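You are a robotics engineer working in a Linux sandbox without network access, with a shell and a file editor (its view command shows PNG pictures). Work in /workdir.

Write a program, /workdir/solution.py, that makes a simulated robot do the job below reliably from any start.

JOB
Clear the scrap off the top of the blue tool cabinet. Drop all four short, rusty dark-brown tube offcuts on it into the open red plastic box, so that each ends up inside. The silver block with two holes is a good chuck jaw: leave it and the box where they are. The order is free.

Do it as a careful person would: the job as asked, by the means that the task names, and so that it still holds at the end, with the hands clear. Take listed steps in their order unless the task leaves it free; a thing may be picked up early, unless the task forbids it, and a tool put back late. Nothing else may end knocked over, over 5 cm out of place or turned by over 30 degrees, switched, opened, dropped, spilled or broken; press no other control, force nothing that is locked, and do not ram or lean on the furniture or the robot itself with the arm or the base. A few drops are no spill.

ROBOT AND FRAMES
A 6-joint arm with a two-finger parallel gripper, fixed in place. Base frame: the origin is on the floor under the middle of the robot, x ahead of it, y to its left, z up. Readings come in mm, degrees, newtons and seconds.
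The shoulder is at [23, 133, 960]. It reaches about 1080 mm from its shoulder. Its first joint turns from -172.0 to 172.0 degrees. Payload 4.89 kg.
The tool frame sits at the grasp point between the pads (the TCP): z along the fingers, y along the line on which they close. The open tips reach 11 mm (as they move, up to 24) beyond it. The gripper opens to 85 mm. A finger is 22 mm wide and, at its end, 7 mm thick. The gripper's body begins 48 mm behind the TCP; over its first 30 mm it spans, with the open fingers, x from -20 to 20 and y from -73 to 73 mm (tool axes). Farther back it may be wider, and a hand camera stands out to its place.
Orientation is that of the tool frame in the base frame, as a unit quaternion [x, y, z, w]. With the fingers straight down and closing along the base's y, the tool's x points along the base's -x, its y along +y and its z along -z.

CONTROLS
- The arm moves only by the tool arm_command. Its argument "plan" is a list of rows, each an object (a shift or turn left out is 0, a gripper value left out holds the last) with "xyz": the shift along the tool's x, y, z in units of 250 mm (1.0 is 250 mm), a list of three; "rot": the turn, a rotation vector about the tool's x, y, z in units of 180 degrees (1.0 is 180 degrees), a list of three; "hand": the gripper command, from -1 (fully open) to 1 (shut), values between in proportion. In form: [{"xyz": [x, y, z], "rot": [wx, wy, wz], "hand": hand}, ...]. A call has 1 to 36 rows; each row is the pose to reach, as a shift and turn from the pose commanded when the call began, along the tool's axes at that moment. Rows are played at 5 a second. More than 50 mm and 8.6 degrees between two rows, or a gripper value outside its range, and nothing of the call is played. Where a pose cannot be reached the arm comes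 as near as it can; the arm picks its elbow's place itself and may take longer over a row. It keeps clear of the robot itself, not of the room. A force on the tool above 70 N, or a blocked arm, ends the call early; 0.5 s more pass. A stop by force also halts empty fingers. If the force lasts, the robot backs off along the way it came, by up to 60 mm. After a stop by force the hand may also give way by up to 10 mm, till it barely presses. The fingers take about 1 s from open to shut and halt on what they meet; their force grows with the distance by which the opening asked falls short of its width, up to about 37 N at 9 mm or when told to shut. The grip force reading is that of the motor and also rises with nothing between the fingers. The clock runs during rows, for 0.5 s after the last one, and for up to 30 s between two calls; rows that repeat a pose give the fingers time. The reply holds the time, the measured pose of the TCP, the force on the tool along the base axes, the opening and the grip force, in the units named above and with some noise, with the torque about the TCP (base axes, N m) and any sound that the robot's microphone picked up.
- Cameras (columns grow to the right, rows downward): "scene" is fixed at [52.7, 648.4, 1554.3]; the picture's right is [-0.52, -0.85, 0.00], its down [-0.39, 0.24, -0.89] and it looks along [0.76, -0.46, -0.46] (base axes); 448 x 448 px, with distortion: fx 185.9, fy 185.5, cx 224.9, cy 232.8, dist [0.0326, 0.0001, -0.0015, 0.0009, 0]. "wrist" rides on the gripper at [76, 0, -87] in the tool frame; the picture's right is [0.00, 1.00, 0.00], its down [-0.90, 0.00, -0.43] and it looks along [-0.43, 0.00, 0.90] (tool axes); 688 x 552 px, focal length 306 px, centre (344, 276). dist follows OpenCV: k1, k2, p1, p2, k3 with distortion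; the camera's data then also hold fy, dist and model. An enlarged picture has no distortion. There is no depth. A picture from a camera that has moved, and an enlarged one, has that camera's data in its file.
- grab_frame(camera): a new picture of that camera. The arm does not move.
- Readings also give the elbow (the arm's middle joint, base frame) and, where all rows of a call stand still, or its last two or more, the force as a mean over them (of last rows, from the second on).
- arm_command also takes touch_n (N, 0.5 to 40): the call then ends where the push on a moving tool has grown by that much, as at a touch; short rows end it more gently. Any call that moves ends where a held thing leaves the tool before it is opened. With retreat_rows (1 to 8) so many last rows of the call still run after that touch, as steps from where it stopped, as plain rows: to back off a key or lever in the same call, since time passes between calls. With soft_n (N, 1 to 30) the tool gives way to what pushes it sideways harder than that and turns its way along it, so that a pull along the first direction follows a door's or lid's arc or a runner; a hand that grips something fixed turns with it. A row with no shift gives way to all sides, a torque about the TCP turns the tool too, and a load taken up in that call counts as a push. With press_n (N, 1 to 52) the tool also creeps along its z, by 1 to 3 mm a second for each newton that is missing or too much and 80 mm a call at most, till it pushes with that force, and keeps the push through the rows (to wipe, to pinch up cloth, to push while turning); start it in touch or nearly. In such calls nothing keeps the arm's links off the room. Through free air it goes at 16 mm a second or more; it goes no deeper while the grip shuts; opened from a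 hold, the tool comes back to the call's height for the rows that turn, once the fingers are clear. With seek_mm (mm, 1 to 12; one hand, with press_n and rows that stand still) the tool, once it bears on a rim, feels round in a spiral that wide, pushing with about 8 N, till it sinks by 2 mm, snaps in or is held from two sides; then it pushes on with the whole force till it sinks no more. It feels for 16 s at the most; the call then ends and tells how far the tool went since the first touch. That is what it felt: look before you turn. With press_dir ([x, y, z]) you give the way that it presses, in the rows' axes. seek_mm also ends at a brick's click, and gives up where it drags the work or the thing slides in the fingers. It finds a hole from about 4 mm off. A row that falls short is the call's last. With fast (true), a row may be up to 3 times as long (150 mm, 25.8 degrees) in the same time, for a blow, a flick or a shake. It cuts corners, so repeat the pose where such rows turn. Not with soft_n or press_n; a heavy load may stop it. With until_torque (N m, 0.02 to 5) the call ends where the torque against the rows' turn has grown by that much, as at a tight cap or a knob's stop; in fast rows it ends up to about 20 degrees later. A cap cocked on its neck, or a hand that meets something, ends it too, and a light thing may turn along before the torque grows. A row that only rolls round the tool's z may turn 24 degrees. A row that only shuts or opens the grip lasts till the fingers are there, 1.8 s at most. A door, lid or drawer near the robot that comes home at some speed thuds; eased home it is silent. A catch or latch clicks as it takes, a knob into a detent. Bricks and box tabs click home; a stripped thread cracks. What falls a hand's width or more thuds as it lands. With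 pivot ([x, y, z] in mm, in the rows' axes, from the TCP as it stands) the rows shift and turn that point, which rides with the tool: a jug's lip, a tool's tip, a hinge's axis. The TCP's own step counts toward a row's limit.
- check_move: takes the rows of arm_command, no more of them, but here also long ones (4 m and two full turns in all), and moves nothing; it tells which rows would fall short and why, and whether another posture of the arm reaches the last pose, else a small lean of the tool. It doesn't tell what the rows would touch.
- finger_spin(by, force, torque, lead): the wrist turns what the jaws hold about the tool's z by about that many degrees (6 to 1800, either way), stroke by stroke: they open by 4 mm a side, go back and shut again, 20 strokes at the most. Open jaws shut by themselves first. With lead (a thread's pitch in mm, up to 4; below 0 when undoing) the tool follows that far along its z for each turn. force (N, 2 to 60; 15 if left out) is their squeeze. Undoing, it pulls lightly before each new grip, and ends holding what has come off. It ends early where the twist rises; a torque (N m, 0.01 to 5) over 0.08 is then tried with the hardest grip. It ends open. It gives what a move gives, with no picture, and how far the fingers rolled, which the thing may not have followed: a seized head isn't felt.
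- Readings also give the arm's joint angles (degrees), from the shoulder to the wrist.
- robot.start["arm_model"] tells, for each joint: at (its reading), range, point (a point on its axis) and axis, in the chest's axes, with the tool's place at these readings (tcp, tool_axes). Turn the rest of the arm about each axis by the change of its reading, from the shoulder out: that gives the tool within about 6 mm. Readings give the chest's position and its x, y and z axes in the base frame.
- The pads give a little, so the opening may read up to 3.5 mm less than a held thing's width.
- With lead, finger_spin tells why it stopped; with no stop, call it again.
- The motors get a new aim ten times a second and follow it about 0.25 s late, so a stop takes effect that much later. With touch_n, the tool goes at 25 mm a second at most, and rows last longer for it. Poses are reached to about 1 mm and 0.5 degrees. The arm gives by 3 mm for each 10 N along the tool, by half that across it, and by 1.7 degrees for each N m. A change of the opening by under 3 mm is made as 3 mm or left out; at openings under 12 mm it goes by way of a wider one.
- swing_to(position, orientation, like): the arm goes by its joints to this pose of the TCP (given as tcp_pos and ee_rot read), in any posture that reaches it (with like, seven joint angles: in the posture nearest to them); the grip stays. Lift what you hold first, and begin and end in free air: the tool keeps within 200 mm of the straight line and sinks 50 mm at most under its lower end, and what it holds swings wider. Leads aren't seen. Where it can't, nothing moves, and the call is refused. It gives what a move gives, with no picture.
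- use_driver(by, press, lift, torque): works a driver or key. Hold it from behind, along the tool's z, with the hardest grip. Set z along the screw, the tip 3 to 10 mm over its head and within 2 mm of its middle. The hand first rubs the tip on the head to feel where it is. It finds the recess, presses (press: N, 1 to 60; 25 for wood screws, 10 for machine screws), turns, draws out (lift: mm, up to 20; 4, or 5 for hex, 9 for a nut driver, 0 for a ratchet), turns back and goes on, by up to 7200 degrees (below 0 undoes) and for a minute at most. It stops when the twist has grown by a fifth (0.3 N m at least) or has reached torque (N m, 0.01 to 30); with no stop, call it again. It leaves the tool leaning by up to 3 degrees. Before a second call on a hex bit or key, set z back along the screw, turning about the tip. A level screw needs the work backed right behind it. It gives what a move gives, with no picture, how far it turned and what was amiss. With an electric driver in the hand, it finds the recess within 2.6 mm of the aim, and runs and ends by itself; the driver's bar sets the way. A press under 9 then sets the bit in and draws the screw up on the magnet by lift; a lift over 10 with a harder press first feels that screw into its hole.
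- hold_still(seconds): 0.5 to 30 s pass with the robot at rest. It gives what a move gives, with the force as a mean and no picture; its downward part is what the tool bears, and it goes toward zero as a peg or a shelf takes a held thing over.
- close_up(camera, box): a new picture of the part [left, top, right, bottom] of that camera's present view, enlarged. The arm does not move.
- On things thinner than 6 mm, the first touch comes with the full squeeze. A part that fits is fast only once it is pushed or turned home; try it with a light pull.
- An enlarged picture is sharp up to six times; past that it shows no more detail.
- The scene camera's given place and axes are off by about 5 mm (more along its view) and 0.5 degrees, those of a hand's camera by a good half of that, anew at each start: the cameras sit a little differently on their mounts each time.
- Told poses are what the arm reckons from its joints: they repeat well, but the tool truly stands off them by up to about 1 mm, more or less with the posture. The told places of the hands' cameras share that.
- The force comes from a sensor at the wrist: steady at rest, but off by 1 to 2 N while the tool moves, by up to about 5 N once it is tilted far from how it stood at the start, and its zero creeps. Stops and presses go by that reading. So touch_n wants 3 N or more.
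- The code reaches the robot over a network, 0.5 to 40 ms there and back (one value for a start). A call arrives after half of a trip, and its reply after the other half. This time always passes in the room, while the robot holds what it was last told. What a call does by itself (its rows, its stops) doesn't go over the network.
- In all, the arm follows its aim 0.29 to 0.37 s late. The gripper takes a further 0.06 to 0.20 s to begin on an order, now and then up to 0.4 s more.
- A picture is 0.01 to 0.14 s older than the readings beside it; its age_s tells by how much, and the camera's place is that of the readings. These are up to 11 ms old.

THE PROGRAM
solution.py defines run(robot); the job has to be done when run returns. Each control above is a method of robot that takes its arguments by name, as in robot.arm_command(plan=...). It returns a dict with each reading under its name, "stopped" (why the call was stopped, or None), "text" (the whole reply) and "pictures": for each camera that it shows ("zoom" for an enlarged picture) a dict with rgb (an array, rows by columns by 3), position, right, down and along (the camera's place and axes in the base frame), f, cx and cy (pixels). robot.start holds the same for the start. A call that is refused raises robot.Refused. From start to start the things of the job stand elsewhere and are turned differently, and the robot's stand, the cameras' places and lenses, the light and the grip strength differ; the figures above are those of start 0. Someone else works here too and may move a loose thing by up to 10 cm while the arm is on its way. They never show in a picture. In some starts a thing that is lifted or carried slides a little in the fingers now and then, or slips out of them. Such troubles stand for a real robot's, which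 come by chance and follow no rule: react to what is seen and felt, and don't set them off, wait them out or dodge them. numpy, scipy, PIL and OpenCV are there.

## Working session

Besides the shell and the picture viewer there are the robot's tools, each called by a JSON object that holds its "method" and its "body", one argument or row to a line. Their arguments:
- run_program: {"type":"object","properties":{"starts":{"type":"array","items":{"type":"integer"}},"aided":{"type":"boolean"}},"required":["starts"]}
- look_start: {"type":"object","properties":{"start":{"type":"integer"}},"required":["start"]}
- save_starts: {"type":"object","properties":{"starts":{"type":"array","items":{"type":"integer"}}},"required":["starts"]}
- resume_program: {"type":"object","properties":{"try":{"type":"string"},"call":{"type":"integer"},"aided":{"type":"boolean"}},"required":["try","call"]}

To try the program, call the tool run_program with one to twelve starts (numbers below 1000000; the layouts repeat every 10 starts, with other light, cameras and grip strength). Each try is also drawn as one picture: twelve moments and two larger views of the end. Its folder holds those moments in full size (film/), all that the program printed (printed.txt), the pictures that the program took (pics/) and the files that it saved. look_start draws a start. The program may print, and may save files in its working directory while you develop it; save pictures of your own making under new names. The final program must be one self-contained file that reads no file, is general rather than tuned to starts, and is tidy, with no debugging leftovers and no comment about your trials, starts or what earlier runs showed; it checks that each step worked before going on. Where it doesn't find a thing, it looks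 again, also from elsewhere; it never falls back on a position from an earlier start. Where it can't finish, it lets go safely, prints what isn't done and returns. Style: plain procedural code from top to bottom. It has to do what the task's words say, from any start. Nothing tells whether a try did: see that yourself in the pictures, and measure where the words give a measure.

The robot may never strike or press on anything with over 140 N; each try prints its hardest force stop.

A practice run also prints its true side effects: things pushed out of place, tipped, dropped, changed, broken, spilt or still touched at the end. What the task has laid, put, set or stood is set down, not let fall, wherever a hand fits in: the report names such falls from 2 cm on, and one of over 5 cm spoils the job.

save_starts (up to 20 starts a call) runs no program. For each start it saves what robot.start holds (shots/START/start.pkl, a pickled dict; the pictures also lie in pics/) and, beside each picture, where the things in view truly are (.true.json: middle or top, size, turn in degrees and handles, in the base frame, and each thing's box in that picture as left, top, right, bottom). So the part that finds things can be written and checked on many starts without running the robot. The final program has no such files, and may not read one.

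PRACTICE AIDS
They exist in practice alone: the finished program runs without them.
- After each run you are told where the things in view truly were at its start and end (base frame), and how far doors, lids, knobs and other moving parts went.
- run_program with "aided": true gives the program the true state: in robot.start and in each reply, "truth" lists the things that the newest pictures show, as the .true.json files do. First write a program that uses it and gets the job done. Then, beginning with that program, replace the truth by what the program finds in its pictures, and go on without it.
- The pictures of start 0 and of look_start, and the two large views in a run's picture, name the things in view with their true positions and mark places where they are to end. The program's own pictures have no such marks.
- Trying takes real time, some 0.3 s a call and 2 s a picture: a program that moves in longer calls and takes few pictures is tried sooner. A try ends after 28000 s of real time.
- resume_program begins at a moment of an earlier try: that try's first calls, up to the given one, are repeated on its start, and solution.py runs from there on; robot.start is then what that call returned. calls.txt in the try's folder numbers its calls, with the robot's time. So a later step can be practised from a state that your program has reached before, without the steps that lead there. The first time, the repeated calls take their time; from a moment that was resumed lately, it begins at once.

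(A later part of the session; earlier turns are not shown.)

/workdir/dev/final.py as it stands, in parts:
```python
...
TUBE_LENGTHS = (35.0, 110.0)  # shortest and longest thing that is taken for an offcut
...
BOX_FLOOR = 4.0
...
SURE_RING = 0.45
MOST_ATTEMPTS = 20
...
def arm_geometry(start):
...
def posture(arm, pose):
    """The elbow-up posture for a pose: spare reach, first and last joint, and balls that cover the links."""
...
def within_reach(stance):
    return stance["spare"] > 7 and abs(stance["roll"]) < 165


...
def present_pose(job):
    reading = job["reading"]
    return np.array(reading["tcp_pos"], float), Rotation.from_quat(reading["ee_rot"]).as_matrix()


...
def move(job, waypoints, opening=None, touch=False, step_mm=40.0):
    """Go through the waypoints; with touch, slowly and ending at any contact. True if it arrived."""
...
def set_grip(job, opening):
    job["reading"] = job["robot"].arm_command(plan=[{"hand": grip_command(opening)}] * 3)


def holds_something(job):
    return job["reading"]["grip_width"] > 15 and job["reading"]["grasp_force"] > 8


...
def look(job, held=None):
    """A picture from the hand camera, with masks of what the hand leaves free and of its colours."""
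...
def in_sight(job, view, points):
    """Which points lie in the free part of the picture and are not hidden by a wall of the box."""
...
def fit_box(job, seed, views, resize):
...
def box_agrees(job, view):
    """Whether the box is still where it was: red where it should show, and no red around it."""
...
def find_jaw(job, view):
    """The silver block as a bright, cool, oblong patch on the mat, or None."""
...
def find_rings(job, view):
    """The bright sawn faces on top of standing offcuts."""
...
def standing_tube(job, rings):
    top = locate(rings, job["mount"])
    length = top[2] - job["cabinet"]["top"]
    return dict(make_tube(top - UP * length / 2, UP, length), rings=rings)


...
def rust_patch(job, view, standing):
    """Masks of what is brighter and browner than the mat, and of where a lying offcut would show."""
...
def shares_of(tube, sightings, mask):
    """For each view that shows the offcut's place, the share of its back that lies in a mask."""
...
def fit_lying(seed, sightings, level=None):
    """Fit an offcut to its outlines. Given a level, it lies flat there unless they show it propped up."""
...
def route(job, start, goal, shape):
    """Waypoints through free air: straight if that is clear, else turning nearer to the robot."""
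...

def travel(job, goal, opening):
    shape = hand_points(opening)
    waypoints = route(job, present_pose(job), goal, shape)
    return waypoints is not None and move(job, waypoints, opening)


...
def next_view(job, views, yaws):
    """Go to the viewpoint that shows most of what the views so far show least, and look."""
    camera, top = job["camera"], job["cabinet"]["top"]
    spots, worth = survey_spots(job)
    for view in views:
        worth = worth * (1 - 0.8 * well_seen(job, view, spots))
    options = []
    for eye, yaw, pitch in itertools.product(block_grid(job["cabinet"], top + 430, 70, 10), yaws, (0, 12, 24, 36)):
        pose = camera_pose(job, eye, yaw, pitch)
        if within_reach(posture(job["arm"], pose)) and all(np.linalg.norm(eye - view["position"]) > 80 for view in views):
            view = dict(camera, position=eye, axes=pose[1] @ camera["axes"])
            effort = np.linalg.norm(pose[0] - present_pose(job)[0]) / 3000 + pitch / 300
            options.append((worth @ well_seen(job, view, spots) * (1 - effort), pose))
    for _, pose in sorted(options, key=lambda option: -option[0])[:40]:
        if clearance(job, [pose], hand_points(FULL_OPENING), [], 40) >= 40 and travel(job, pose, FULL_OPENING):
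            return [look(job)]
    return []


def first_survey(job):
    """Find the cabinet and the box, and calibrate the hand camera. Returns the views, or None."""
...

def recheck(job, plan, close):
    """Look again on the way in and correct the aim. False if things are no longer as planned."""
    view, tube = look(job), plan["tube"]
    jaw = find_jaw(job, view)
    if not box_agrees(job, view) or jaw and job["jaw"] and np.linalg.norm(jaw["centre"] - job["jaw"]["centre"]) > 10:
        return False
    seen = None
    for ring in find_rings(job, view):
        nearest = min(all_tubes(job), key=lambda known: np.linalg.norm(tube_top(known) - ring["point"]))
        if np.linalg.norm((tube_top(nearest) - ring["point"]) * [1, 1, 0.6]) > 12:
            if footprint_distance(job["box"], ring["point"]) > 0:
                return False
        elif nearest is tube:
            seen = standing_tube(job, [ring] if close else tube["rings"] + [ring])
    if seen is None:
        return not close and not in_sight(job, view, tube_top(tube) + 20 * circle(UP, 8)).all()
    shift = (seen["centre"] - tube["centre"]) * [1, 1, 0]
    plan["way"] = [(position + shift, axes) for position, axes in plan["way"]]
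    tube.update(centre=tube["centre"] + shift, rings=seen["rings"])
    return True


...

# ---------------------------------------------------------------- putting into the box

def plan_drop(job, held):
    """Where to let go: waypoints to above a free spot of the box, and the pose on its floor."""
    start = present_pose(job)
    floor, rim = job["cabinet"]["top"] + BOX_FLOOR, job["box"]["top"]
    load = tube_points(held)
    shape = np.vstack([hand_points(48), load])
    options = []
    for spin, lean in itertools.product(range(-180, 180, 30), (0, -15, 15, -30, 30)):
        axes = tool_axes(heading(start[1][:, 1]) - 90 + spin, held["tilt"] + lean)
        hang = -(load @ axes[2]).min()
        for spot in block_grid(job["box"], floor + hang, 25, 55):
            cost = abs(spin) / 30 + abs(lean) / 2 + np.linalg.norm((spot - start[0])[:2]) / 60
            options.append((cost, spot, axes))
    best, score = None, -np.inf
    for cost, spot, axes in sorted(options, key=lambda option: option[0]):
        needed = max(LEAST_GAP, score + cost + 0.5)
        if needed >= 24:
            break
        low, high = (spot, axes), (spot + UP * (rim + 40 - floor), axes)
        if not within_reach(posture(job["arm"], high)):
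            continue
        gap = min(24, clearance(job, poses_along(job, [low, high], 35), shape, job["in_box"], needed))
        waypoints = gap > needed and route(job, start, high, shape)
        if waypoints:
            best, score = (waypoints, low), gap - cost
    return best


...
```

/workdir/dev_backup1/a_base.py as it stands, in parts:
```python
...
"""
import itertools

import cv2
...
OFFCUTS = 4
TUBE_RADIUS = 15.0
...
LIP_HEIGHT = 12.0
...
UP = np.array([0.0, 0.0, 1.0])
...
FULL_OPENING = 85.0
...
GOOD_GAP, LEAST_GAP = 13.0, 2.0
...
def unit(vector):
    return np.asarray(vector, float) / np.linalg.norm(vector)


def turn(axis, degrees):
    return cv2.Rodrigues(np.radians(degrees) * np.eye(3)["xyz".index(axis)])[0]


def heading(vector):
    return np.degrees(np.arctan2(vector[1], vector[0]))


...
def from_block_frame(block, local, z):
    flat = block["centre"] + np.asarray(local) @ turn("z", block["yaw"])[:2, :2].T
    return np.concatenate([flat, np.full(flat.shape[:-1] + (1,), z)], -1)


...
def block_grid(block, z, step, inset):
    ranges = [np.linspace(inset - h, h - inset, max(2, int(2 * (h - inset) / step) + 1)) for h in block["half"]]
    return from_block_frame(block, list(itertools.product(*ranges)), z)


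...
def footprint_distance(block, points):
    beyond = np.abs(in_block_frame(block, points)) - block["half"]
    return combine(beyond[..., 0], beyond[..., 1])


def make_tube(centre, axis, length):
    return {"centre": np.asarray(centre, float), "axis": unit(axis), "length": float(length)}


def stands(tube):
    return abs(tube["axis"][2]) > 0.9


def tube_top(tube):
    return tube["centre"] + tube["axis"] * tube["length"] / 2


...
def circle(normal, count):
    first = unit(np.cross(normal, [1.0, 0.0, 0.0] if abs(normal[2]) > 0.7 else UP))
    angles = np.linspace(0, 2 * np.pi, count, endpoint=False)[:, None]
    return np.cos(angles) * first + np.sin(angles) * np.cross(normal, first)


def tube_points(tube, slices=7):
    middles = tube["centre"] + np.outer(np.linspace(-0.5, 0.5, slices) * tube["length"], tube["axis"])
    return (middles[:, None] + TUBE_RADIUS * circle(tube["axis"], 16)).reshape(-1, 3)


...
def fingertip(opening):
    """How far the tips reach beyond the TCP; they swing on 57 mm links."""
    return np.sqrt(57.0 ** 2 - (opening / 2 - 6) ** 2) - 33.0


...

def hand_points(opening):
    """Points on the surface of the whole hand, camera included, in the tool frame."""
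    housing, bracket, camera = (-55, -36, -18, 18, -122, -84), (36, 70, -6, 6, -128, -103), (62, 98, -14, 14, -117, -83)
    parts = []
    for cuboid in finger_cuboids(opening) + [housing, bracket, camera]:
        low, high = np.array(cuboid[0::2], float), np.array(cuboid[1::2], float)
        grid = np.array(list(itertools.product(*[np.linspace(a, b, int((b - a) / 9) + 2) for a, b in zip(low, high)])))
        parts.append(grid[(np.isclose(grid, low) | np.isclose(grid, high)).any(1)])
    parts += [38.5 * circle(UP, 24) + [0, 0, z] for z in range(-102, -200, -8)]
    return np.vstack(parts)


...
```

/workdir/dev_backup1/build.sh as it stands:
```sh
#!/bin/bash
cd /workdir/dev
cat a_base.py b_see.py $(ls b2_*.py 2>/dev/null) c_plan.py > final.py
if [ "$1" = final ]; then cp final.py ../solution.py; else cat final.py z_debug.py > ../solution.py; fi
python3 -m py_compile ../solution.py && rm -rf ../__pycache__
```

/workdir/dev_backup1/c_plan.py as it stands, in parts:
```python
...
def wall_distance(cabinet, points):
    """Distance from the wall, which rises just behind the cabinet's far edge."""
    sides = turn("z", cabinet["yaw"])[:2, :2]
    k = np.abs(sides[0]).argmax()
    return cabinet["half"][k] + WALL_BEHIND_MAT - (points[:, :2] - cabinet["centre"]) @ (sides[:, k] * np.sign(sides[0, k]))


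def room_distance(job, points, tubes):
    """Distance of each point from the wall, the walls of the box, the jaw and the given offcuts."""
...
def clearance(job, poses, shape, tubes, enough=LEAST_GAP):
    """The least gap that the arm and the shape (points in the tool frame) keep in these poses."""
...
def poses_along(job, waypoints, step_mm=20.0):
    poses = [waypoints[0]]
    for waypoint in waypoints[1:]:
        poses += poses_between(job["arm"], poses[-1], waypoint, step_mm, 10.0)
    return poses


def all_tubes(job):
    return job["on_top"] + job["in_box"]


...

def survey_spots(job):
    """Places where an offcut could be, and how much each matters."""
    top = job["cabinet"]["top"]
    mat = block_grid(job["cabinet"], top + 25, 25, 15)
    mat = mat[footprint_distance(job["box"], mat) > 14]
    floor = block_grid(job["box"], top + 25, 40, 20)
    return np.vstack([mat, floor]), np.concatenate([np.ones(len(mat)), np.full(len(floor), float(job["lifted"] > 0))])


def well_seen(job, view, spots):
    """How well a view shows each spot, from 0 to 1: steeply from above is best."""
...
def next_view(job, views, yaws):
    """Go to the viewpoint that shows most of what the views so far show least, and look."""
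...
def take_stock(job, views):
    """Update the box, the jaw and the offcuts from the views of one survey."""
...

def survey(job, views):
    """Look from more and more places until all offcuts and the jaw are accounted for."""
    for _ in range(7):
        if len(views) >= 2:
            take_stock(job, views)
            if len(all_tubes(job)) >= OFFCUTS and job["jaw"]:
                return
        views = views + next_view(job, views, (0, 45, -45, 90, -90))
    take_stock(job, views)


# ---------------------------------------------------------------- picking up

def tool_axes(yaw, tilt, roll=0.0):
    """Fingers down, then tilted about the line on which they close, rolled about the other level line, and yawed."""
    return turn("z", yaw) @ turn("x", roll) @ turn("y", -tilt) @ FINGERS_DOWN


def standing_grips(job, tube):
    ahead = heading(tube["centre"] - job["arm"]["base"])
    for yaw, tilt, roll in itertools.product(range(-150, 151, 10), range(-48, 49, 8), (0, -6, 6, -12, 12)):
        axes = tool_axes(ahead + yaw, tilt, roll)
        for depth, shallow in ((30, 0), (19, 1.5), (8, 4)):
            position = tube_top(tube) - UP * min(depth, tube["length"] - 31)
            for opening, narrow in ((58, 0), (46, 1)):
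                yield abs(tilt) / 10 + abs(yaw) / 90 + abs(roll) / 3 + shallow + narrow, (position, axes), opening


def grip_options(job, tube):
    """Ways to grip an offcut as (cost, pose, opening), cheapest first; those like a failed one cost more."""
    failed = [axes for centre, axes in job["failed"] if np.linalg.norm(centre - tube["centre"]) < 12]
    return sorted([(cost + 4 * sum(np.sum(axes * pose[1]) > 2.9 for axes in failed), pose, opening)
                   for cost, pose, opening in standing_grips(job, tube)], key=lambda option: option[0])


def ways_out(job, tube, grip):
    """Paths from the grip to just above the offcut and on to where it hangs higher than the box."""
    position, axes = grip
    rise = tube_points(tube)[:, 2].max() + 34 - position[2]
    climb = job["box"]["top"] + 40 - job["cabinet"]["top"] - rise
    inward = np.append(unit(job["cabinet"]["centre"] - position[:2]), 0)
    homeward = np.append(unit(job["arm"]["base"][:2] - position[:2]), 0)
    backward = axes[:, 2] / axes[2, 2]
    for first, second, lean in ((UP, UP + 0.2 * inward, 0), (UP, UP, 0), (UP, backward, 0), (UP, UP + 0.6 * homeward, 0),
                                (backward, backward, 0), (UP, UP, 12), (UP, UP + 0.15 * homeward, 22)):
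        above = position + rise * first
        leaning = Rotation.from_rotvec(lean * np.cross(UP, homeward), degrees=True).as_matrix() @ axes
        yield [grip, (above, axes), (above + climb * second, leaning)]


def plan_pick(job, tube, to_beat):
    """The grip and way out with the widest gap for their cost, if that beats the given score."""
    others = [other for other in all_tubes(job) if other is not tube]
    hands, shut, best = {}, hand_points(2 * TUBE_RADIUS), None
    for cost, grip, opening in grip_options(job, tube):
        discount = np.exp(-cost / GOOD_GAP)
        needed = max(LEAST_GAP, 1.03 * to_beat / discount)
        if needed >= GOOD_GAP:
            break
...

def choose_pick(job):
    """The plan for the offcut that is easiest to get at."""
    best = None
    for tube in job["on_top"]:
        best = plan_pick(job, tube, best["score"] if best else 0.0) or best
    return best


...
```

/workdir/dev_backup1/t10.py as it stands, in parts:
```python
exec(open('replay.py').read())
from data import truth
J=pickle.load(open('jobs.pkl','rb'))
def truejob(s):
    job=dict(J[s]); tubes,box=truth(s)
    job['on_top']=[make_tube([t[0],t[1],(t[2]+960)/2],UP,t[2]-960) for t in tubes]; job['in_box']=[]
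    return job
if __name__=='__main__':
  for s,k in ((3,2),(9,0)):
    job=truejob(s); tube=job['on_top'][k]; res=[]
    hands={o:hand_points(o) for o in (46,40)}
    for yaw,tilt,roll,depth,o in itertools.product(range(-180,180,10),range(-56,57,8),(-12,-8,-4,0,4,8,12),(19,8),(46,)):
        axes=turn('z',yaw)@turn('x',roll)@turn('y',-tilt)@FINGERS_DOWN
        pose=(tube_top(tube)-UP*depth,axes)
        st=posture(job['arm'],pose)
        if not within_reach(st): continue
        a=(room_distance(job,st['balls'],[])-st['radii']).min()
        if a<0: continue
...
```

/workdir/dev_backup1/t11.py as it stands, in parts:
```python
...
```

```bash
cd /workdir/dev && python3 - <<'EOF'
s=open('c_plan.py').read()

# ---- survey
s=s.replace('''    floor = block_grid(job["box"], top + 25, 40, 20)
    return np.vstack([mat, floor]), np.concatenate([np.ones(len(mat)), np.full(len(floor), float(job["lifted"] > 0))])
''','''    floor = block_grid(job["box"], top + 25, 40, 20)
    doubts = np.reshape([tube["centre"] for tube in job["on_top"] if tube.get("doubtful")], (-1, 3))
    worth = np.repeat([1.0, float(job["lifted"] > 0), 80.0], [len(mat), len(floor), len(doubts)])
    return np.vstack([mat, floor, doubts]), worth
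''')
s=s.replace('''def survey_spots(job):
    """Places where an offcut could be, and how much each matters."""
    top = job["cabinet"]["top"]
    mat = block_grid(job["cabinet"], top + 25, 25, 15)
    mat = mat[footprint_distance(job["box"], mat) > 14]
    floor = block_grid(job["box"], top + 25, 40, 20)
''','''def mat_spots(job):
    spots = block_grid(job["cabinet"], job["cabinet"]["top"] + 25, 25, 15)
    return spots[footprint_distance(job["box"], spots) > 14]


def survey_spots(job):
    """Places where an offcut could be, and how much each matters."""
    mat, floor = mat_spots(job), block_grid(job["box"], job["cabinet"]["top"] + 25, 40, 20)
''')
a=s.index('def survey(job'); b=s.index('# ---------------------------------------------------------------- picking up')
s=s[:a]+'''def survey(job, views):
    """Look from more and more places until all offcuts and the jaw are accounted for."""
    for _ in range(7):
        if len(views) >= 2:
            take_stock(job, views)
            mat_seen = np.any([in_sight(job, view, mat_spots(job)) for view in views], 0).mean() > 0.97
            doubts = len(views) < 4 and any(tube.get("doubtful") for tube in job["on_top"])
            if len(all_tubes(job)) >= OFFCUTS and job["jaw"] and (job["on_top"] or mat_seen) and not doubts:
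                return
        views = views + next_view(job, views, (0, 45, -45, 90, -90))
    take_stock(job, views)


'''+s[b:]

a=s.index('def standing_grips'); b=s.index('def choose_pick')
s=s[:a]+'''def standing_grips(job, tube):
    ahead = heading(tube["centre"] - job["arm"]["base"])
    for yaw, tilt, roll in itertools.product(range(-150, 151, 10), range(-48, 49, 8), (0, -6, 6, -12, 12)):
        axes = tool_axes(ahead + yaw, tilt, roll)
        for depth, shallow in ((30, 0), (19, 1.5), (8, 4)):
            position = tube_top(tube) - UP * min(depth, tube["length"] - 31)
            for opening, narrow in ((58, 0), (46, 1)):
                yield abs(tilt) / 10 + abs(yaw) / 90 + abs(roll) / 3 + shallow + narrow, (position, axes), opening


def tip_depth(job, middle, axes, openings):
    """How far past the middle of a lying offcut the shut fingertips can go and still clear what is below."""
    corners = np.array([(x, side * (opening / 2 + y), fingertip(opening) - fingertip(min(openings)))
                        for opening in openings for x in (-11, 11) for y in (0, 7) for side in (1, -1)])
    points = middle + corners @ axes.T
    lip = footprint_distance(job["cabinet"], points + 5 * axes[:, 2]) > -3
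    below = np.maximum(middle[2] - TUBE_RADIUS + 3, lip * (job["cabinet"]["top"] + LIP_HEIGHT + 1.5))
    return (points[:, 2] - below).min() / -axes[2, 2]


def lying_grips(job, tube):
    """Across the offcut anywhere along it, or from end to end if it is short enough."""
    ahead, length = heading(tube["centre"] - job["arm"]["base"]), tube["length"]
    offsets = [share * max(length / 2 - 7, 0) for share in (0, -0.5, 0.5, -1, 1)]
    kinds = [(yaw, roll, offset, 2 * TUBE_RADIUS, opening, abs(roll) / 8 + abs(offset) / 12 + narrow)
             for yaw in (0, 180) for roll in (0, -8, 8, -16, 16, -24, 24) for offset in offsets
             for opening, narrow in ((54, 0), (43, 1))]
    if length < FULL_OPENING - 7 and abs(tube["axis"][2]) < 0.15:
        kinds += [(yaw, 0, 0, length, min(length + 22, FULL_OPENING), 2.5) for yaw in (90, -90)]
    for (yaw, roll, offset, width, opening, cost), tilt in itertools.product(kinds, range(-48, 49, 8)):
        yaw += heading(tube["axis"])
        axes, middle = tool_axes(yaw, tilt, roll), tube["centre"] + offset * tube["axis"]
        depth = tip_depth(job, middle, axes, (width, opening))
        if depth > -1:
            cost += abs(tilt) / 10 + abs((yaw - ahead + 180) % 360 - 180) / 90 + max(0, 7 - depth) ** 2 / 8
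            yield cost, (middle + (depth - fingertip(width)) * axes[:, 2], axes), opening


def grip_options(job, tube):
    """Ways to grip an offcut as (cost, pose, opening), cheapest first; those like a failed one cost more."""
    failed = [axes for centre, axes in job["failed"] if np.linalg.norm(centre - tube["centre"]) < 12]
    grips = standing_grips(job, tube) if stands(tube) else lying_grips(job, tube)
    return sorted([(cost + sum(2 + 4 * (np.sum(axes * pose[1]) > 2.9) for axes in failed), pose, opening)
                   for cost, pose, opening in grips], key=lambda option: option[0])


def free_side(job, tube, others):
    """The level direction in which an offcut gets away from its neighbours soonest."""
    points = tube_points(tube)
    return max(circle(UP, 16), key=lambda side: room_distance(job, points + 6 * side + 10 * UP, others).min())


def ways_out(job, tube, grip, away):
    """Paths from the grip to just above the offcut and on to where it hangs higher than the box."""
    position, axes = grip
    rise = tube_points(tube)[:, 2].max() + 34 - position[2]
    climb = job["box"]["top"] + 40 - tube_points(tube)[:, 2].min() - rise
    inward = np.append(unit(job["cabinet"]["centre"] - position[:2]), 0)
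    homeward = np.append(unit(job["arm"]["base"][:2] - position[:2]), 0)
    backward = axes[:, 2] / axes[2, 2]
    options = [] if away is None else [(UP + 0.12 * away, UP + 0.15 * away, 0)]
    options += [(UP, UP + 0.2 * inward, 0), (UP, UP, 0), (UP, backward, 0), (UP, UP + 0.6 * homeward, 0),
                (backward, backward, 0), (UP, UP, 12), (UP, UP + 0.15 * homeward, 22)]
    for first, second, lean in options:
        above = position + rise * first
        leaning = Rotation.from_rotvec(lean * np.cross(UP, homeward), degrees=True).as_matrix() @ axes
        yield [grip, (above, axes), (above + climb * second, leaning)]


def plan_pick(job, tube, to_beat):
    """The grip and way out with the widest gap for their cost, if that beats the given score."""
    others = [other for other in all_tubes(job) if other is not tube]
    resting = room_distance(job, tube_points(tube), others).min()
    away = free_side(job, tube, others) if resting < GOOD_GAP else None
    shut, best = hand_points(2 * TUBE_RADIUS), None
    for cost, grip, opening in grip_options(job, tube):
        discount = np.exp(-cost / GOOD_GAP)
        needed = max(LEAST_GAP, 1.03 * to_beat / discount)
        if needed >= GOOD_GAP:
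            break
        hand = hand_points(opening)
        widest = min(GOOD_GAP, clearance(job, [grip], hand, others, needed))
        if widest <= needed:
            continue
        load = (tube_points(tube) - grip[0]) @ grip[1]
        for way in ways_out(job, tube, grip, away):
            poses = poses_along(job, way, 15)
            gap = min(widest, clearance(job, poses, hand, others + [tube], needed))
            if gap > needed:
                gap = min(gap, clearance(job, poses, shut, others, needed))
            if gap > needed:
                passing = min(room_distance(job, position + load @ axes.T, others).min() for position, axes in poses)
                gap = gap if passing > resting - 0.5 else min(gap, passing)
            if gap > needed:
                needed, to_beat = gap + 0.3, gap * discount
                best = {"score": to_beat, "gap": gap, "tube": tube, "opening": opening, "way": way}
            if needed >= widest:
                break
    return best


'''+s[b:]
open('c_plan.py','w').write(s)
s=open('a_base.py').read()
s=s.replace('import itertools\n','import functools\nimport itertools\n')
s=s.replace('def hand_points(opening):','@functools.lru_cache(maxsize=None)\ndef hand_points(opening):')
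open('a_base.py','w').write(s)
EOF
./build.sh
cat > t15.py <<'EOF'
__name__='x'
exec(open('t10.py').read())
import sys
def random_lying(job,rng,L):
    for _ in range(1000):
        c=from_block_frame(job['cabinet'],rng.uniform(-1,1,2)*job['cabinet']['half'],975.); yaw=rng.uniform(0,180)
        t=make_tube(c,turn('z',yaw)[:,0],L)
        def ok(t):
            P=tube_points(t)
            return footprint_distance(job['cabinet'],P).max()<0 and footprint_distance(job['box'],P).min()>0 and room_distance(job,P,job['on_top']).min()>0
        if not ok(t): continue
        if rng.random()<0.6:   # roll till it touches something, maybe swinging parallel
            side=np.cross(UP,t['axis'])
            for k in range(150):
                n=dict(t,centre=t['centre']+side)
                if not ok(n):
                    if rng.random()<0.5:
                        for j in range(60):
                            for sg in (1,-1):
                                e=t['centre']+sg*t['axis']*L/2; ax=unit(t['axis']*sg+0.02*side); n=make_tube(e-sg*t['axis']*L+ax*L/2,ax,L)
                                if ok(n): t=n; side=unit(np.cross(UP,t['axis'])*np.sign(np.cross(UP,t['axis'])@side)); break
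                    break
                t=n
        return t
if 1:
  rng=np.random.default_rng(int(sys.argv[1])); res=[]
  for s in range(10):
    for k in range(int(sys.argv[2])):
        job=truejob(s); job['failed']=[]; job['on_top']=[]
        L=[50,58,74,90][k%4]; t=random_lying(job,rng,L); job['on_top']=[t]
        t0=time.time(); p=choose_pick(job); P=tube_points(t)
        res.append((s,t,p and p['score']))
        if not p or p['score']<3:
            print(s,L,t['centre'],f"@{heading(t['axis']):.0f} lip {-footprint_distance(job['cabinet'],P).max():.0f} box {footprint_distance(job['box'],P).min():.0f} jaw {footprint_distance(job['jaw'],P).min():.0f} wall {wall_distance(job['cabinet'],P).min():.0f} {time.time()-t0:.1f}s", p and f"score {p['score']:.1f} gap {p['gap']:.1f} op {p['opening']}",flush=True)
  print(len(res),'none',sum(r[2] is None for r in res))
  pickle.dump(res,open(f'lying_{sys.argv[1]}.pkl','wb'))
EOF
python3 t15.py 0 8; python3 t11.py
```

```text
0 90 [850.3 -21.5 975. ] @165 lip 81 box 0 jaw 55 wall 101 0.4s score 1.7 gap 4.9 op 43
0 50 [ 924.7 -321.7  975. ] @90 lip 39 box 0 jaw 373 wall 59 0.4s None
3 58 [926.2 -97.3 975. ] @77 lip 29 box 0 jaw 183 wall 49 0.3s None
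4 50 [634.6 -58.9 975. ] @156 lip 166 box 0 jaw 58 wall 235 0.4s None
4 58 [ 810.5 -311.3  975. ] @128 lip 39 box 0 jaw 352 wall 59 0.4s None
4 90 [ 827.5 -355.4  975. ] @91 lip 36 box 31 jaw 383 wall 56 0.4s None
7 74 [ 866.4 -101.   975. ] @154 lip 71 box 0 jaw 46 wall 91 0.4s score 2.0 gap 5.1 op 43
8 50 [ 710.4 -118.1  975. ] @34 lip 189 box 1 jaw 64 wall 209 0.5s score 2.5 gap 6.4 op 43
8 90 [748.  -96.9 975. ] @161 lip 133 box 16 jaw 41 wall 153 0.7s score 2.7 gap 4.3 op 43
9 50 [618.8 -30.2 975. ] @152 lip 100 box 1 jaw 82 wall 297 0.6s score 2.5 gap 6.3 op 43
9 58 [755.1  80.4 975. ] @102 lip 67 box 98 jaw 1 wall 169 1.3s score 2.2 gap 2.8 op 80.0
9 74 [827.3 -64.9 975. ] @100 lip 77 box 23 jaw 112 wall 97 0.6s score 2.2 gap 5.8 op 43
80 none 5
2212
0
1
2
3
    0.4s [ 959.   27. 1050.] score 9.0 gap 10.9 open 58 [0.4, 0.08, -0.91] yaw 12 roll 0 depth 30 [ 893.7   13.4 1233.8] [0.4, 0.08, -0.91]
4
    0.6s [ 553.  -51. 1018.] score 8.4 gap 10.8 open 58 [0.03, -0.41, -0.91] yaw -86 roll 0 depth 27 [ 553.   -51.  1203.4] [0.03, -0.41, -0.91]
5
6
    0.8s [ 690.   -4. 1050.] score 9.0 gap 13.0 open 58 [0.07, -0.4, -0.91] yaw -80 roll 0 depth 19 [ 690.    -4.  1241.9] [0.07, -0.4, -0.91]
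7
8
9
    1.8s [ 885. -228. 1010.] score 5.5 gap 7.0 open 46 [0.16, -0.23, -0.96] yaw -55 roll 0 depth 19 [ 855.8 -215.1 1203.7] [0.16, -0.23, -0.96]
```

```bash
cd /workdir/dev && python3 - <<'EOF'
s=open('c_plan.py').read()
s=s.replace('''    offsets = [share * max(length / 2 - 7, 0) for share in (0, -0.5, 0.5, -1, 1)]
    kinds = [(yaw, roll, offset, 2 * TUBE_RADIUS, opening, abs(roll) / 8 + abs(offset) / 12 + narrow)
             for yaw in (0, 180) for roll in (0, -8, 8, -16, 16, -24, 24) for offset in offsets
             for opening, narrow in ((54, 0), (43, 1))]
    if length < FULL_OPENING - 7 and abs(tube["axis"][2]) < 0.15:
        kinds += [(yaw, 0, 0, length, min(length + 22, FULL_OPENING), 2.5) for yaw in (90, -90)]
    for (yaw, roll, offset, width, opening, cost), tilt in itertools.product(kinds, range(-48, 49, 8)):
        yaw += heading(tube["axis"])
        axes, middle = tool_axes(yaw, tilt, roll), tube["centre"] + offset * tube["axis"]
''','''    along, across = (length / 2 - 7) * tube["axis"], np.cross(UP, tube["axis"])
    kinds = [(yaw, roll, share * along, 2 * TUBE_RADIUS, opening, abs(roll) / 8 + 2 * abs(share) + narrow)
             for yaw in (0, 180) for roll in (0, -8, 8, -16, 16, -24, 24) for share in (0, -0.5, 0.5, -1, 1)
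             for opening, narrow in ((54, 0), (43, 1))]
    if length < FULL_OPENING - 7 and abs(tube["axis"][2]) < 0.15:
        kinds += [(yaw, 0, aside * across, length, min(round(length) + 22, FULL_OPENING), 2.5 + abs(aside) / 4)
                  for yaw in (90, -90) for aside in (0, -6, 6)]
    for (yaw, roll, offset, width, opening, cost), tilt in itertools.product(kinds, range(-48, 49, 8)):
        yaw += heading(tube["axis"])
        axes, middle = tool_axes(yaw, tilt, roll), tube["centre"] + offset
''')
a=s.index('def recheck'); b=s.index('# ---------------------------------------------------------------- putting into the box')
s=s[:a]+'''def find_again(job, view, tube, close):
    """The offcut as this view shows it; None if it is not at its place, itself if that is hidden."""
    if stands(tube):
        for ring in view["rings"]:
            if np.linalg.norm((tube_top(tube) - ring["point"]) * [1, 1, 0.6]) < 12:
                return standing_tube(job, [ring] if close else tube["rings"] + [ring])
        return None if close or in_sight(job, view, tube_top(tube) + 20 * circle(UP, 8)).all() else tube
    sightings = [rust_patch(job, view, [other for other in all_tubes(job) if other is not tube])]
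    if not len(shares_of(tube, sightings, "rust")):
        return tube
    seen = fit_lying(tube, sightings)
    near = np.linalg.norm(seen["centre"] - tube["centre"]) < 12 and abs(seen["axis"] @ tube["axis"]) > 0.96
    return seen if near and shares_of(seen, sightings, "rust").sum() > 0.7 else None


def recheck(job, plan, close):
    """Look again on the way in and correct the aim. False if things are no longer as planned."""
    view, tube = look(job), plan["tube"]
    view["rings"], jaw = find_rings(job, view), find_jaw(job, view)
    if not box_agrees(job, view) or jaw and job["jaw"] and np.linalg.norm(jaw["centre"] - job["jaw"]["centre"]) > 10:
        return False
    for ring in view["rings"]:
        known = min(np.linalg.norm((tube_top(other) - ring["point"]) * [1, 1, 0.6]) for other in all_tubes(job)) < 12
        if not known and ring["trust"] > SURE_RING and footprint_distance(job["box"], ring["point"]) > 0:
            return False
    seen = find_again(job, view, tube, close)
    if seen is None:
        return False
    centre = np.append(seen["centre"][:2], tube["centre"][2])
    spin = turn("z", 0 if stands(tube) else heading(seen["axis"]) - heading(tube["axis"]))
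    plan["way"] = [(centre + spin @ (position - tube["centre"]), spin @ axes) for position, axes in plan["way"]]
    tube.update(centre=centre, axis=spin @ tube["axis"], rings=seen.get("rings"))
    return True


def descend(job, way):
    """Go down into the grip pose. A touch just short of it will do, once the hand has eased off."""
    if move(job, [way[1], way[0]], touch=True):
        return True
    position, axes = present_pose(job)
    return np.linalg.norm(position - way[0][0]) < 3 and move(job, [(position + 3 * UP, axes)])


def withdraw(job, way):
    """Rise along what is left of the way out."""
    height = present_pose(job)[0][2]
    return move(job, [pose for pose in way[1:] if pose[0][2] > height] or way[2:], step_mm=25)


def put_back(job, plan):
    """Set a held offcut down where it was taken from, and withdraw."""
    height = present_pose(job)[0][2]
    move(job, [pose for pose in plan["way"][::-1] if pose[0][2] < height + 3] or plan["way"][:1], touch=True)
    set_grip(job, plan["opening"])
    withdraw(job, plan["way"])


def pick(job, plan):
    """Grip the offcut and lift it to carrying height. Returns it in the tool frame, or None."""
    tube = plan["tube"]
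    if not travel(job, plan["way"][2], hand_points(plan["opening"]), plan["opening"]) or not recheck(job, plan, False):
        return None
    if move(job, plan["way"][1:2], touch=True) and recheck(job, plan, True) and descend(job, plan["way"]):
        set_grip(job, 0)
        if holds_something(job):
            position, axes = present_pose(job)
            job["on_top"] = [other for other in job["on_top"] if other is not tube]
            job["lifted"] += 1
            if withdraw(job, plan["way"]) and holds_something(job):
                held = make_tube(axes.T @ (tube["centre"] - position), axes.T @ tube["axis"], tube["length"])
                return dict(held, tilt=heading([-axes[2, 2], -axes[2, 0]]))
            if holds_something(job):
                put_back(job, plan)
        set_grip(job, plan["opening"])
    withdraw(job, plan["way"])
    return None


'''+s[b:]
s=s.replace('''def travel(job, goal, opening):
    shape = hand_points(opening)
    waypoints''','''def travel(job, goal, shape, opening=None):
    waypoints''')
s=s.replace('''        if clearance(job, [pose], hand_points(FULL_OPENING), [], 40) >= 40 and travel(job, pose, FULL_OPENING):''','''        if clearance(job, [pose], hand, [], 40) >= 40 and travel(job, pose, hand, FULL_OPENING):''')
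s=s.replace('''    camera, top = job["camera"], job["cabinet"]["top"]
    spots, worth''','''    camera, top, hand = job["camera"], job["cabinet"]["top"], hand_points(FULL_OPENING)
    spots, worth''')
a=s.index('def plan_drop'); 
s=s[:a]+'''def plan_drop(job, held, opening):
    """Where to let go: waypoints to above a free spot of the box, and the pose on its floor."""
    start = present_pose(job)
    floor, rim = job["cabinet"]["top"] + BOX_FLOOR, job["box"]["top"]
    shape = np.vstack([hand_points(opening), tube_points(held)])
    options = []
    for spin, lean in itertools.product(range(-180, 180, 30), (0, -15, 15, -30, 30)):
        axes = tool_axes(heading(start[1][:, 1]) - 90 + spin, held["tilt"] + lean)
        hang = -(shape @ axes[2]).min()
        for spot in block_grid(job["box"], floor + hang, 25, 55):
            cost = abs(spin) / 30 + abs(lean) / 2 + np.linalg.norm((spot - start[0])[:2]) / 60
            options.append((cost, spot, axes))
    best, score = None, -np.inf
    for cost, spot, axes in sorted(options, key=lambda option: option[0]):
        needed = max(LEAST_GAP, score + cost + 0.5)
        if needed >= 24:
            break
        low, high = (spot, axes), (spot + UP * (rim + 40 - floor), axes)
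        if not within_reach(posture(job["arm"], high)):
            continue
        gap = min(24, clearance(job, poses_along(job, [low, high], 35), shape, job["in_box"], needed))
        waypoints = gap > needed and route(job, start, high, shape)
        if waypoints:
            best, score = (waypoints, low), gap - cost
    return best


def deliver(job, held):
    """Carry the offcut over the box, lower it till it touches the floor, let go and withdraw."""
    opening = min(round(job["reading"]["grip_width"]) + 19, FULL_OPENING)
    for _ in range(4):
        drop = holds_something(job) and plan_drop(job, held, opening)
        if not drop:
            return
        waypoints, (spot, axes) = drop
        if not move(job, waypoints, step_mm=35) or not holds_something(job):
            continue
        view = look(job, held)
        if not box_agrees(job, view):
            job["box"] = fit_box(job, job["box"], [view], False)
            continue
        move(job, [(spot - 10 * UP, axes)], touch=True)
        if holds_something(job) and present_pose(job)[0][2] > spot[2] + 35:
            job["in_box"].append(make_tube(spot, UP, TUBE_LENGTHS[1]))
        else:
            set_grip(job, opening)
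        move(job, waypoints[-1:], step_mm=30)


# ---------------------------------------------------------------- the job

def clear_cabinet(job):
    views = first_survey(job)
    if views is None:
        return
    survey(job, views)
    for _ in range(MOST_ATTEMPTS):
        if not job["on_top"]:
            return
        plan = choose_pick(job)
        if plan:
            held = pick(job, plan)
            if held:
                deliver(job, held)
                if holds_something(job) and travel(job, plan["way"][2], np.vstack([hand_points(30), tube_points(held)])):
                    put_back(job, plan)
            else:
                job["failed"].append((plan["tube"]["centre"], plan["way"][0][1]))
        survey(job, [])


def run(robot):
    job = {"robot": robot, "reading": robot.start, "arm": arm_geometry(robot.start), "mount": np.zeros(6),
           "cabinet": None, "box": None, "jaw": None, "on_top": [], "in_box": [], "lifted": 0, "failed": []}
    clear_cabinet(job)
    if not job["cabinet"]:
        print("Not done: the cabinet with the red box was not found; no offcut was moved.")
    elif job["on_top"] or len(job["in_box"]) < OFFCUTS:
        print(f"Not done: {len(job['in_box'])} of {OFFCUTS} offcuts seen in the box, {len(job['on_top'])} on the cabinet.")
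    else:
        print(f"Done: all {OFFCUTS} offcuts are in the box.")
'''
open('c_plan.py','w').write(s)
EOF
./build.sh && python3 t15.py 0 8 | tail -12
cat > x_lay.py <<'EOF'


# practice only: the first offcuts are laid on the mat instead of being delivered
_deliver = deliver
_laid = [0]
def deliver(job, held):
    if _laid[0] >= LAY or abs(held["axis"][2]) < 0.5:
        return _deliver(job, held)
    _laid[0] += 1
    rng = np.random.default_rng(int(job["mount"][0] * 1e6) % 100000 + _laid[0])
    shape = np.vstack([hand_points(58), tube_points(held)])
    for _ in range(3000):
        axes = tool_axes(rng.uniform(-180, 180), held["tilt"] + rng.choice([-1, 1]) * 42)
        spot = from_block_frame(job["cabinet"], rng.uniform(-1, 1, 2) * (job["cabinet"]["half"] - 70), job["cabinet"]["top"] - (shape @ axes[2]).min() + 6)
        if footprint_distance(job["box"], spot) < 20 or footprint_distance(job["box"], spot) > 110 or abs(axes[2, 2]) < 0.6: continue
        low, high = (spot, axes), (spot + 210 * UP, axes)
        if not within_reach(posture(job["arm"], high)) or clearance(job, poses_along(job, [low, high]), shape, all_tubes(job), 8) < 8: continue
        if travel(job, high, shape):
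            move(job, [low]); set_grip(job, 70); move(job, [high]); print("laid at", spot.round())
        return
    _deliver(job, held)
LAY = 3
EOF
cat final.py x_lay.py z_debug.py > ../solution.py
```

```text
0 90 [850.3 -21.5 975. ] @165 lip 81 box 0 jaw 55 wall 101 0.3s score 1.9 gap 4.9 op 43
0 50 [ 924.7 -321.7  975. ] @90 lip 39 box 0 jaw 373 wall 59 0.3s None
3 58 [926.2 -97.3 975. ] @77 lip 29 box 0 jaw 183 wall 49 0.4s None
4 50 [634.6 -58.9 975. ] @156 lip 166 box 0 jaw 58 wall 235 0.4s score 1.8 gap 3.6 op 72
4 58 [ 810.5 -311.3  975. ] @128 lip 39 box 0 jaw 352 wall 59 0.3s None
4 90 [ 827.5 -355.4  975. ] @91 lip 36 box 31 jaw 383 wall 56 0.4s None
7 74 [ 866.4 -101.   975. ] @154 lip 71 box 0 jaw 46 wall 91 0.5s score 2.1 gap 5.1 op 43
8 50 [ 710.4 -118.1  975. ] @34 lip 189 box 1 jaw 64 wall 209 0.5s score 2.4 gap 6.4 op 43
8 90 [748.  -96.9 975. ] @161 lip 133 box 16 jaw 41 wall 153 0.6s score 2.9 gap 4.3 op 43
9 50 [618.8 -30.2 975. ] @152 lip 100 box 1 jaw 82 wall 297 0.6s score 2.4 gap 6.3 op 43
9 74 [827.3 -64.9 975. ] @100 lip 77 box 23 jaw 112 wall 97 0.6s score 2.3 gap 5.8 op 43
80 none 4
```

{"method": "run_program", "body": {
  "starts": [30,31,35]
}}

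```text
start 30: the program ran to its end; ended at 346 s after 125 calls; force stops 0; side effects: none; picture: runs/010_start30/film.png
truly, at the start (base frame, mm): rusty offcut middle [743.0, 9.0, 985.0], turned 22.0 degrees; scrap box middle [760.0, -246.0, 1045.0], turned 0.0 degrees; rusty offcut middle [576.0, 48.0, 989.0], turned -63.0 degrees; rusty offcut middle [657.0, 165.0, 1005.0], turned -90.0 degrees; rusty offcut middle [611.0, 167.0, 997.0], turned -4.0 degrees
truly, at the end (base frame, mm): scrap box middle [760.0, -246.0, 1045.0], turned 0.0 degrees; rusty offcut middle [800.0, -155.0, 979.0], turned 108.0 degrees; rusty offcut middle [705.0, -113.0, 979.0], turned -138.0 degrees; soft chuck jaw middle [750.0, 74.0, 980.0], turned 0.0 degrees
truly, parts that move: top tool cabinet drawer slides from 0 (shut) to 375 (open) mm: 0 at the start, 0 to 0 on the way, 0 at the end; second tool cabinet drawer slides from 0 (shut) to 375 (open) mm: 0 at the start, 0 to 0 on the way, 0 at the end; third tool cabinet drawer slides from 0 (shut) to 375 (open) mm: 0 at the start, 0 to 0 on the way, 0 at the end; fourth tool cabinet drawer slides from 0 (shut) to 375 (open) mm: 0 at the start, 0 to 0 on the way, 0 at the end
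laid at [631.  24. 999.]
laid at [ 872.   48. 1022.]
laid at [ 890.   57. 1010.]
Done: all 4 offcuts are in the box.

start 31: the program ran to its end; ended at 517 s after 187 calls; force stops 0; side effects: none; picture: runs/010_start31/film.png
truly, at the start (base frame, mm): rusty offcut middle [864.0, 208.0, 985.0], turned -98.0 degrees; scrap box middle [814.0, -230.0, 1045.0], turned 0.0 degrees; rusty offcut middle [563.0, 45.0, 989.0], turned -176.0 degrees; rusty offcut middle [939.0, 205.0, 1005.0], turned -158.0 degrees; rusty offcut middle [569.0, 128.0, 997.0], turned -8.0 degrees
truly, at the end (base frame, mm): rusty offcut middle [857.0, -159.0, 979.0], turned -47.0 degrees; scrap box middle [814.0, -230.0, 1045.0], turned 0.0 degrees; rusty offcut middle [776.0, -263.0, 979.0], turned -28.0 degrees; rusty offcut middle [836.0, -321.0, 979.0], turned 91.0 degrees; rusty offcut middle [774.0, -164.0, 979.0], turned 36.0 degrees
truly, parts that move: top tool cabinet drawer slides from 0 (shut) to 375 (open) mm: 0 at the start, 0 to 0 on the way, 0 at the end; second tool cabinet drawer slides from 0 (shut) to 375 (open) mm: 0 at the start, 0 to 0 on the way, 0 at the end; third tool cabinet drawer slides from 0 (shut) to 375 (open) mm: 0 at the start, 0 to 0 on the way, 0 at the end; fourth tool cabinet drawer slides from 0 (shut) to 375 (open) mm: 0 at the start, 0 to 0 on the way, 0 at the end
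laid at [ 619. -350. 1001.]
laid at [ 637.   76. 1001.]
laid at [ 637.   51. 1010.]
#90 t=249.0 [597.9, 98.0, 1138.2] w=0.0 f=[-0.4, 0.0, 0.6] stopped in row 8: the held thing left the tool; the commanded pose is now the measured one 
#150 t=421.1 [837.9, 37.8, 1237.8] w=0.0 f=[-0.4, 0.9, 1.1] stopped in row 5: the held thing left the tool; the commanded pose is now the measured one 
#161 t=446.6 [893.9, 136.3, 1081.1] w=0.0 f=[-0.2, 0.4, 0.2] stopped in row 5: the held thing left the tool; the commanded pose is now the measured one 
Done: all 4 offcuts are in the box.

start 35: the program ran to its end; ended at 371 s after 136 calls; force stops 0; side effects: none; picture: runs/010_start35/film.png
truly, at the start (base frame, mm): rusty offcut middle [797.0, 187.0, 985.0], turned -66.0 degrees; scrap box middle [747.0, -230.0, 1045.0], turned 0.0 degrees; rusty offcut middle [544.0, 163.0, 989.0], turned -117.0 degrees; rusty offcut middle [717.0, 143.0, 1005.0], turned -119.0 degrees; rusty offcut middle [621.0, 50.0, 997.0], turned 3.0 degrees
truly, at the end (base frame, mm): rusty offcut middle [736.0, -140.0, 989.0], turned -68.0 degrees; scrap box middle [747.0, -230.0, 1045.0], turned 0.0 degrees; rusty offcut middle [709.0, -216.0, 979.0], turned 150.0 degrees; rusty offcut middle [787.0, -218.0, 979.0], turned 1.0 degrees; rusty offcut middle [707.0, -324.0, 979.0], turned 7.0 degrees
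truly, parts that move: top tool cabinet drawer slides from 0 (shut) to 375 (open) mm: 0 at the start, 0 to 0 on the way, 0 at the end; second tool cabinet drawer slides from 0 (shut) to 375 (open) mm: 0 at the start, 0 to 0 on the way, 0 at the end; third tool cabinet drawer slides from 0 (shut) to 375 (open) mm: 0 at the start, 0 to 0 on the way, 0 at the end; fourth tool cabinet drawer slides from 0 (shut) to 375 (open) mm: 0 at the start, 0 to 0 on the way, 0 at the end
laid at [ 613.   41. 1007.]
laid at [565.  20. 997.]
#40 recheck False True
laid at [ 804.   47. 1019.]
Done: all 4 offcuts are in the box.
```

```bash
cd /workdir/runs && grep -h -E "choose_pick|recheck False" 010_start31/log.txt | cut -c1-200; echo; grep -h -E "take_stock" 010_start30/log.txt | tail -2 | cut -c1-250; grep -h choose_pick 010_start30/log.txt 010_start35/log.txt | cut -c1-200
```

```text
choose_pick (0.5s) S[863.7 207.8 987. ]L50 score 13.0 gap 13.0 open 58 z [0.0, 0.0, -1.0] yaw 15 [863.7 207.8 993. ] [ 771.7  184.  1204.3]
choose_pick (0.7s) S[563.5  45.6 990.8]L58 score 12.8 gap 13.0 open 58 z [0.0, 0.0, -1.0] yaw 25 [563.5  45.6 993. ] [ 587.7   27.6 1204.3]
choose_pick (0.7s) S[569.7 128.4 998.6]L73 score 13.0 gap 13.0 open 58 z [0.0, 0.0, -1.0] yaw 14 [ 569.7  128.4 1005.3] [ 588.5  105.7 1216.6]
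choose_pick (1.9s) L[649.7  49.4 977. ]L76@127 score 11.4 gap 12.0 open 54 z [0.0, 0.0, -1.0] yaw -53 [649.7  49.4 988.3] [ 670.2   21.4 1199.6]
choose_pick (1.7s) L[589.6 120.3 977. ]L60@47 score 11.7 gap 12.0 open 54 z [0.0, 0.0, -1.0] yaw 47 [589.6 120.3 988.3] [ 610.7   92.8 1199.6]
choose_pick (1.7s) L[618.3 132.4 977. ]L59@31 score 11.8 gap 12.0 open 54 z [0.0, 0.0, -1.0] yaw 31 [618.3 132.4 988.3] [ 636.3  102.7 1199.6]
choose_pick (1.6s) L[ 619.6 -348.6  977. ]L52@165 score 10.5 gap 12.0 open 54 z [0.27, -0.07, -0.96] yaw -15 [ 615.8 -347.6  990.4] [ 615.8 -347.6 1201.7]
choose_pick (1.2s) S[ 935.8  203.3 1009.1]L94 score 10.1 gap 11.4 open 58 z [0.27, 0.06, -0.96] yaw 13 [ 935.8  203.3 1026.2] [ 849.7  183.3 1237.5]
choose_pick (0.4s) L[925.5 144.4 977. ]L76@152 score 10.9 gap 12.0 open 54 z [0.12, -0.06, -0.99] yaw -28 [924.  145.2 989.6] [ 820.5  127.8 1200.9]
choose_pick (0.5s) L[929.4 138.2 977. ]L89@150 score 7.8 gap 12.0 open 54 z [0.46, -0.27, -0.85] yaw -30 [922.1 142.4 990.6] [ 902.4  113.3 1201.9]

take_stock (2.2s) top  | in S[ 743.8 -208.1  987.3]L55 L[ 742.6 -285.7  979. ]L74@117 L[ 703.4 -115.2  979. ]L89@133 L[ 797.6 -155.8  979. ]L58@19 | box [ 758.2 -246.5   89.9  198.6  147.7 1131.9] jaw [748.3  72.8]
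take_stock (2.5s) top  | in S[ 743.8 -208.1  987.3]L55 L[ 703.2 -115.1  979. ]L89@134 L[ 798.7 -157.3  979. ]L58@23 L[ 742.6 -285.7  979. ]L74@117 | box [ 758.2 -246.5   89.9  198.6  147.7 1131.9] jaw [749.4  73.9]
choose_pick (0.7s) S[574.9  47.6 989.4]L59 score 13.0 gap 13.0 open 58 z [0.0, 0.0, -1.0] yaw 5 [574.9  47.6 991. ] [ 595.2   25.5 1202.9]
choose_pick (1.0s) S[ 656.1  164.  1005.9]L92 score 12.9 gap 13.0 open 58 z [0.0, 0.0, -1.0] yaw 5 [ 656.1  164.  1021.9] [ 665.2  135.8 1233.8]
choose_pick (1.0s) S[610.7 165.6 998.6]L77 score 13.0 gap 13.0 open 58 z [0.0, 0.0, -1.0] yaw 17 [ 610.7  165.6 1007.3] [ 623.1  138.7 1219.2]
choose_pick (1.2s) S[742.    8.2 985.3]L51 score 11.3 gap 13.0 open 58 z [0.0, -0.14, -0.99] yaw -89 [742.    8.2 991. ] [ 745.2  -23.3 1202.9]
choose_pick (0.8s) L[888.6  65.4 975. ]L75@116 score 11.3 gap 12.0 open 54 z [0.0, 0.0, -1.0] yaw -64 [888.6  65.4 986.3] [ 784.4   57.2 1198.2]
choose_pick (0.7s) L[622.1  37.2 975. ]L60@139 score 11.6 gap 12.0 open 54 z [0.0, 0.0, -1.0] yaw -41 [622.1  37.2 986.3] [ 642.5    9.  1198.2]
choose_pick (0.4s) L[847.    5.5 975. ]L91@131 score 10.6 gap 11.9 open 54 z [0.0, 0.0, -1.0] yaw -49 [834.4  19.9 986.3] [ 834.4   19.9 1198.2]
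choose_pick (0.5s) S[620.9  49.  994.8]L76 score 12.8 gap 13.0 open 58 z [0.0, 0.0, -1.0] yaw 25 [ 620.9   49.  1002.5] [ 635.8   23.6 1214. ]
choose_pick (0.6s) S[543.8 162.2 987.4]L61 score 13.0 gap 13.0 open 58 z [0.0, 0.0, -1.0] yaw 19 [543.8 162.2 988. ] [ 559.4  137.2 1199.4]
choose_pick (0.8s) S[796.7 185.4 983.6]L53 score 13.0 gap 13.0 open 58 z [0.0, 0.0, -1.0] yaw 14 [796.7 185.4 988. ] [ 787.7  155.7 1199.4]
choose_pick (1.3s) S[ 717.5  142.8 1002.6]L91 score 12.4 gap 13.0 open 58 z [0.0, 0.0, -1.0] yaw 72 [ 717.5  142.8 1018.2] [ 716.6  113.4 1229.7]
choose_pick (0.8s) S[719.5 181.4 983.5]L53 score 13.0 gap 13.0 open 58 z [0.0, 0.0, -1.0] yaw 15 [719.5 181.4 988. ] [ 718.4  150.3 1199.4]
choose_pick (1.2s) L[802.7  27.1 972. ]L89@90 score 10.4 gap 12.0 open 54 z [0.0, -0.14, -0.99] yaw -90 [802.7  28.9 984.6] [ 802.7   28.9 1196. ]
choose_pick (0.8s) L[564.6  35.8 972. ]L63@59 score 10.8 gap 11.3 open 54 z [0.0, 0.0, -1.0] yaw 59 [564.6  35.8 983.3] [ 589.7   11.8 1194.7]
choose_pick (0.3s) L[626.7  56.4 972. ]L77@96 score 11.1 gap 12.0 open 54 z [0.0, 0.0, -1.0] yaw -84 [626.7  56.4 983.3] [ 642.8   25.6 1194.7]
```

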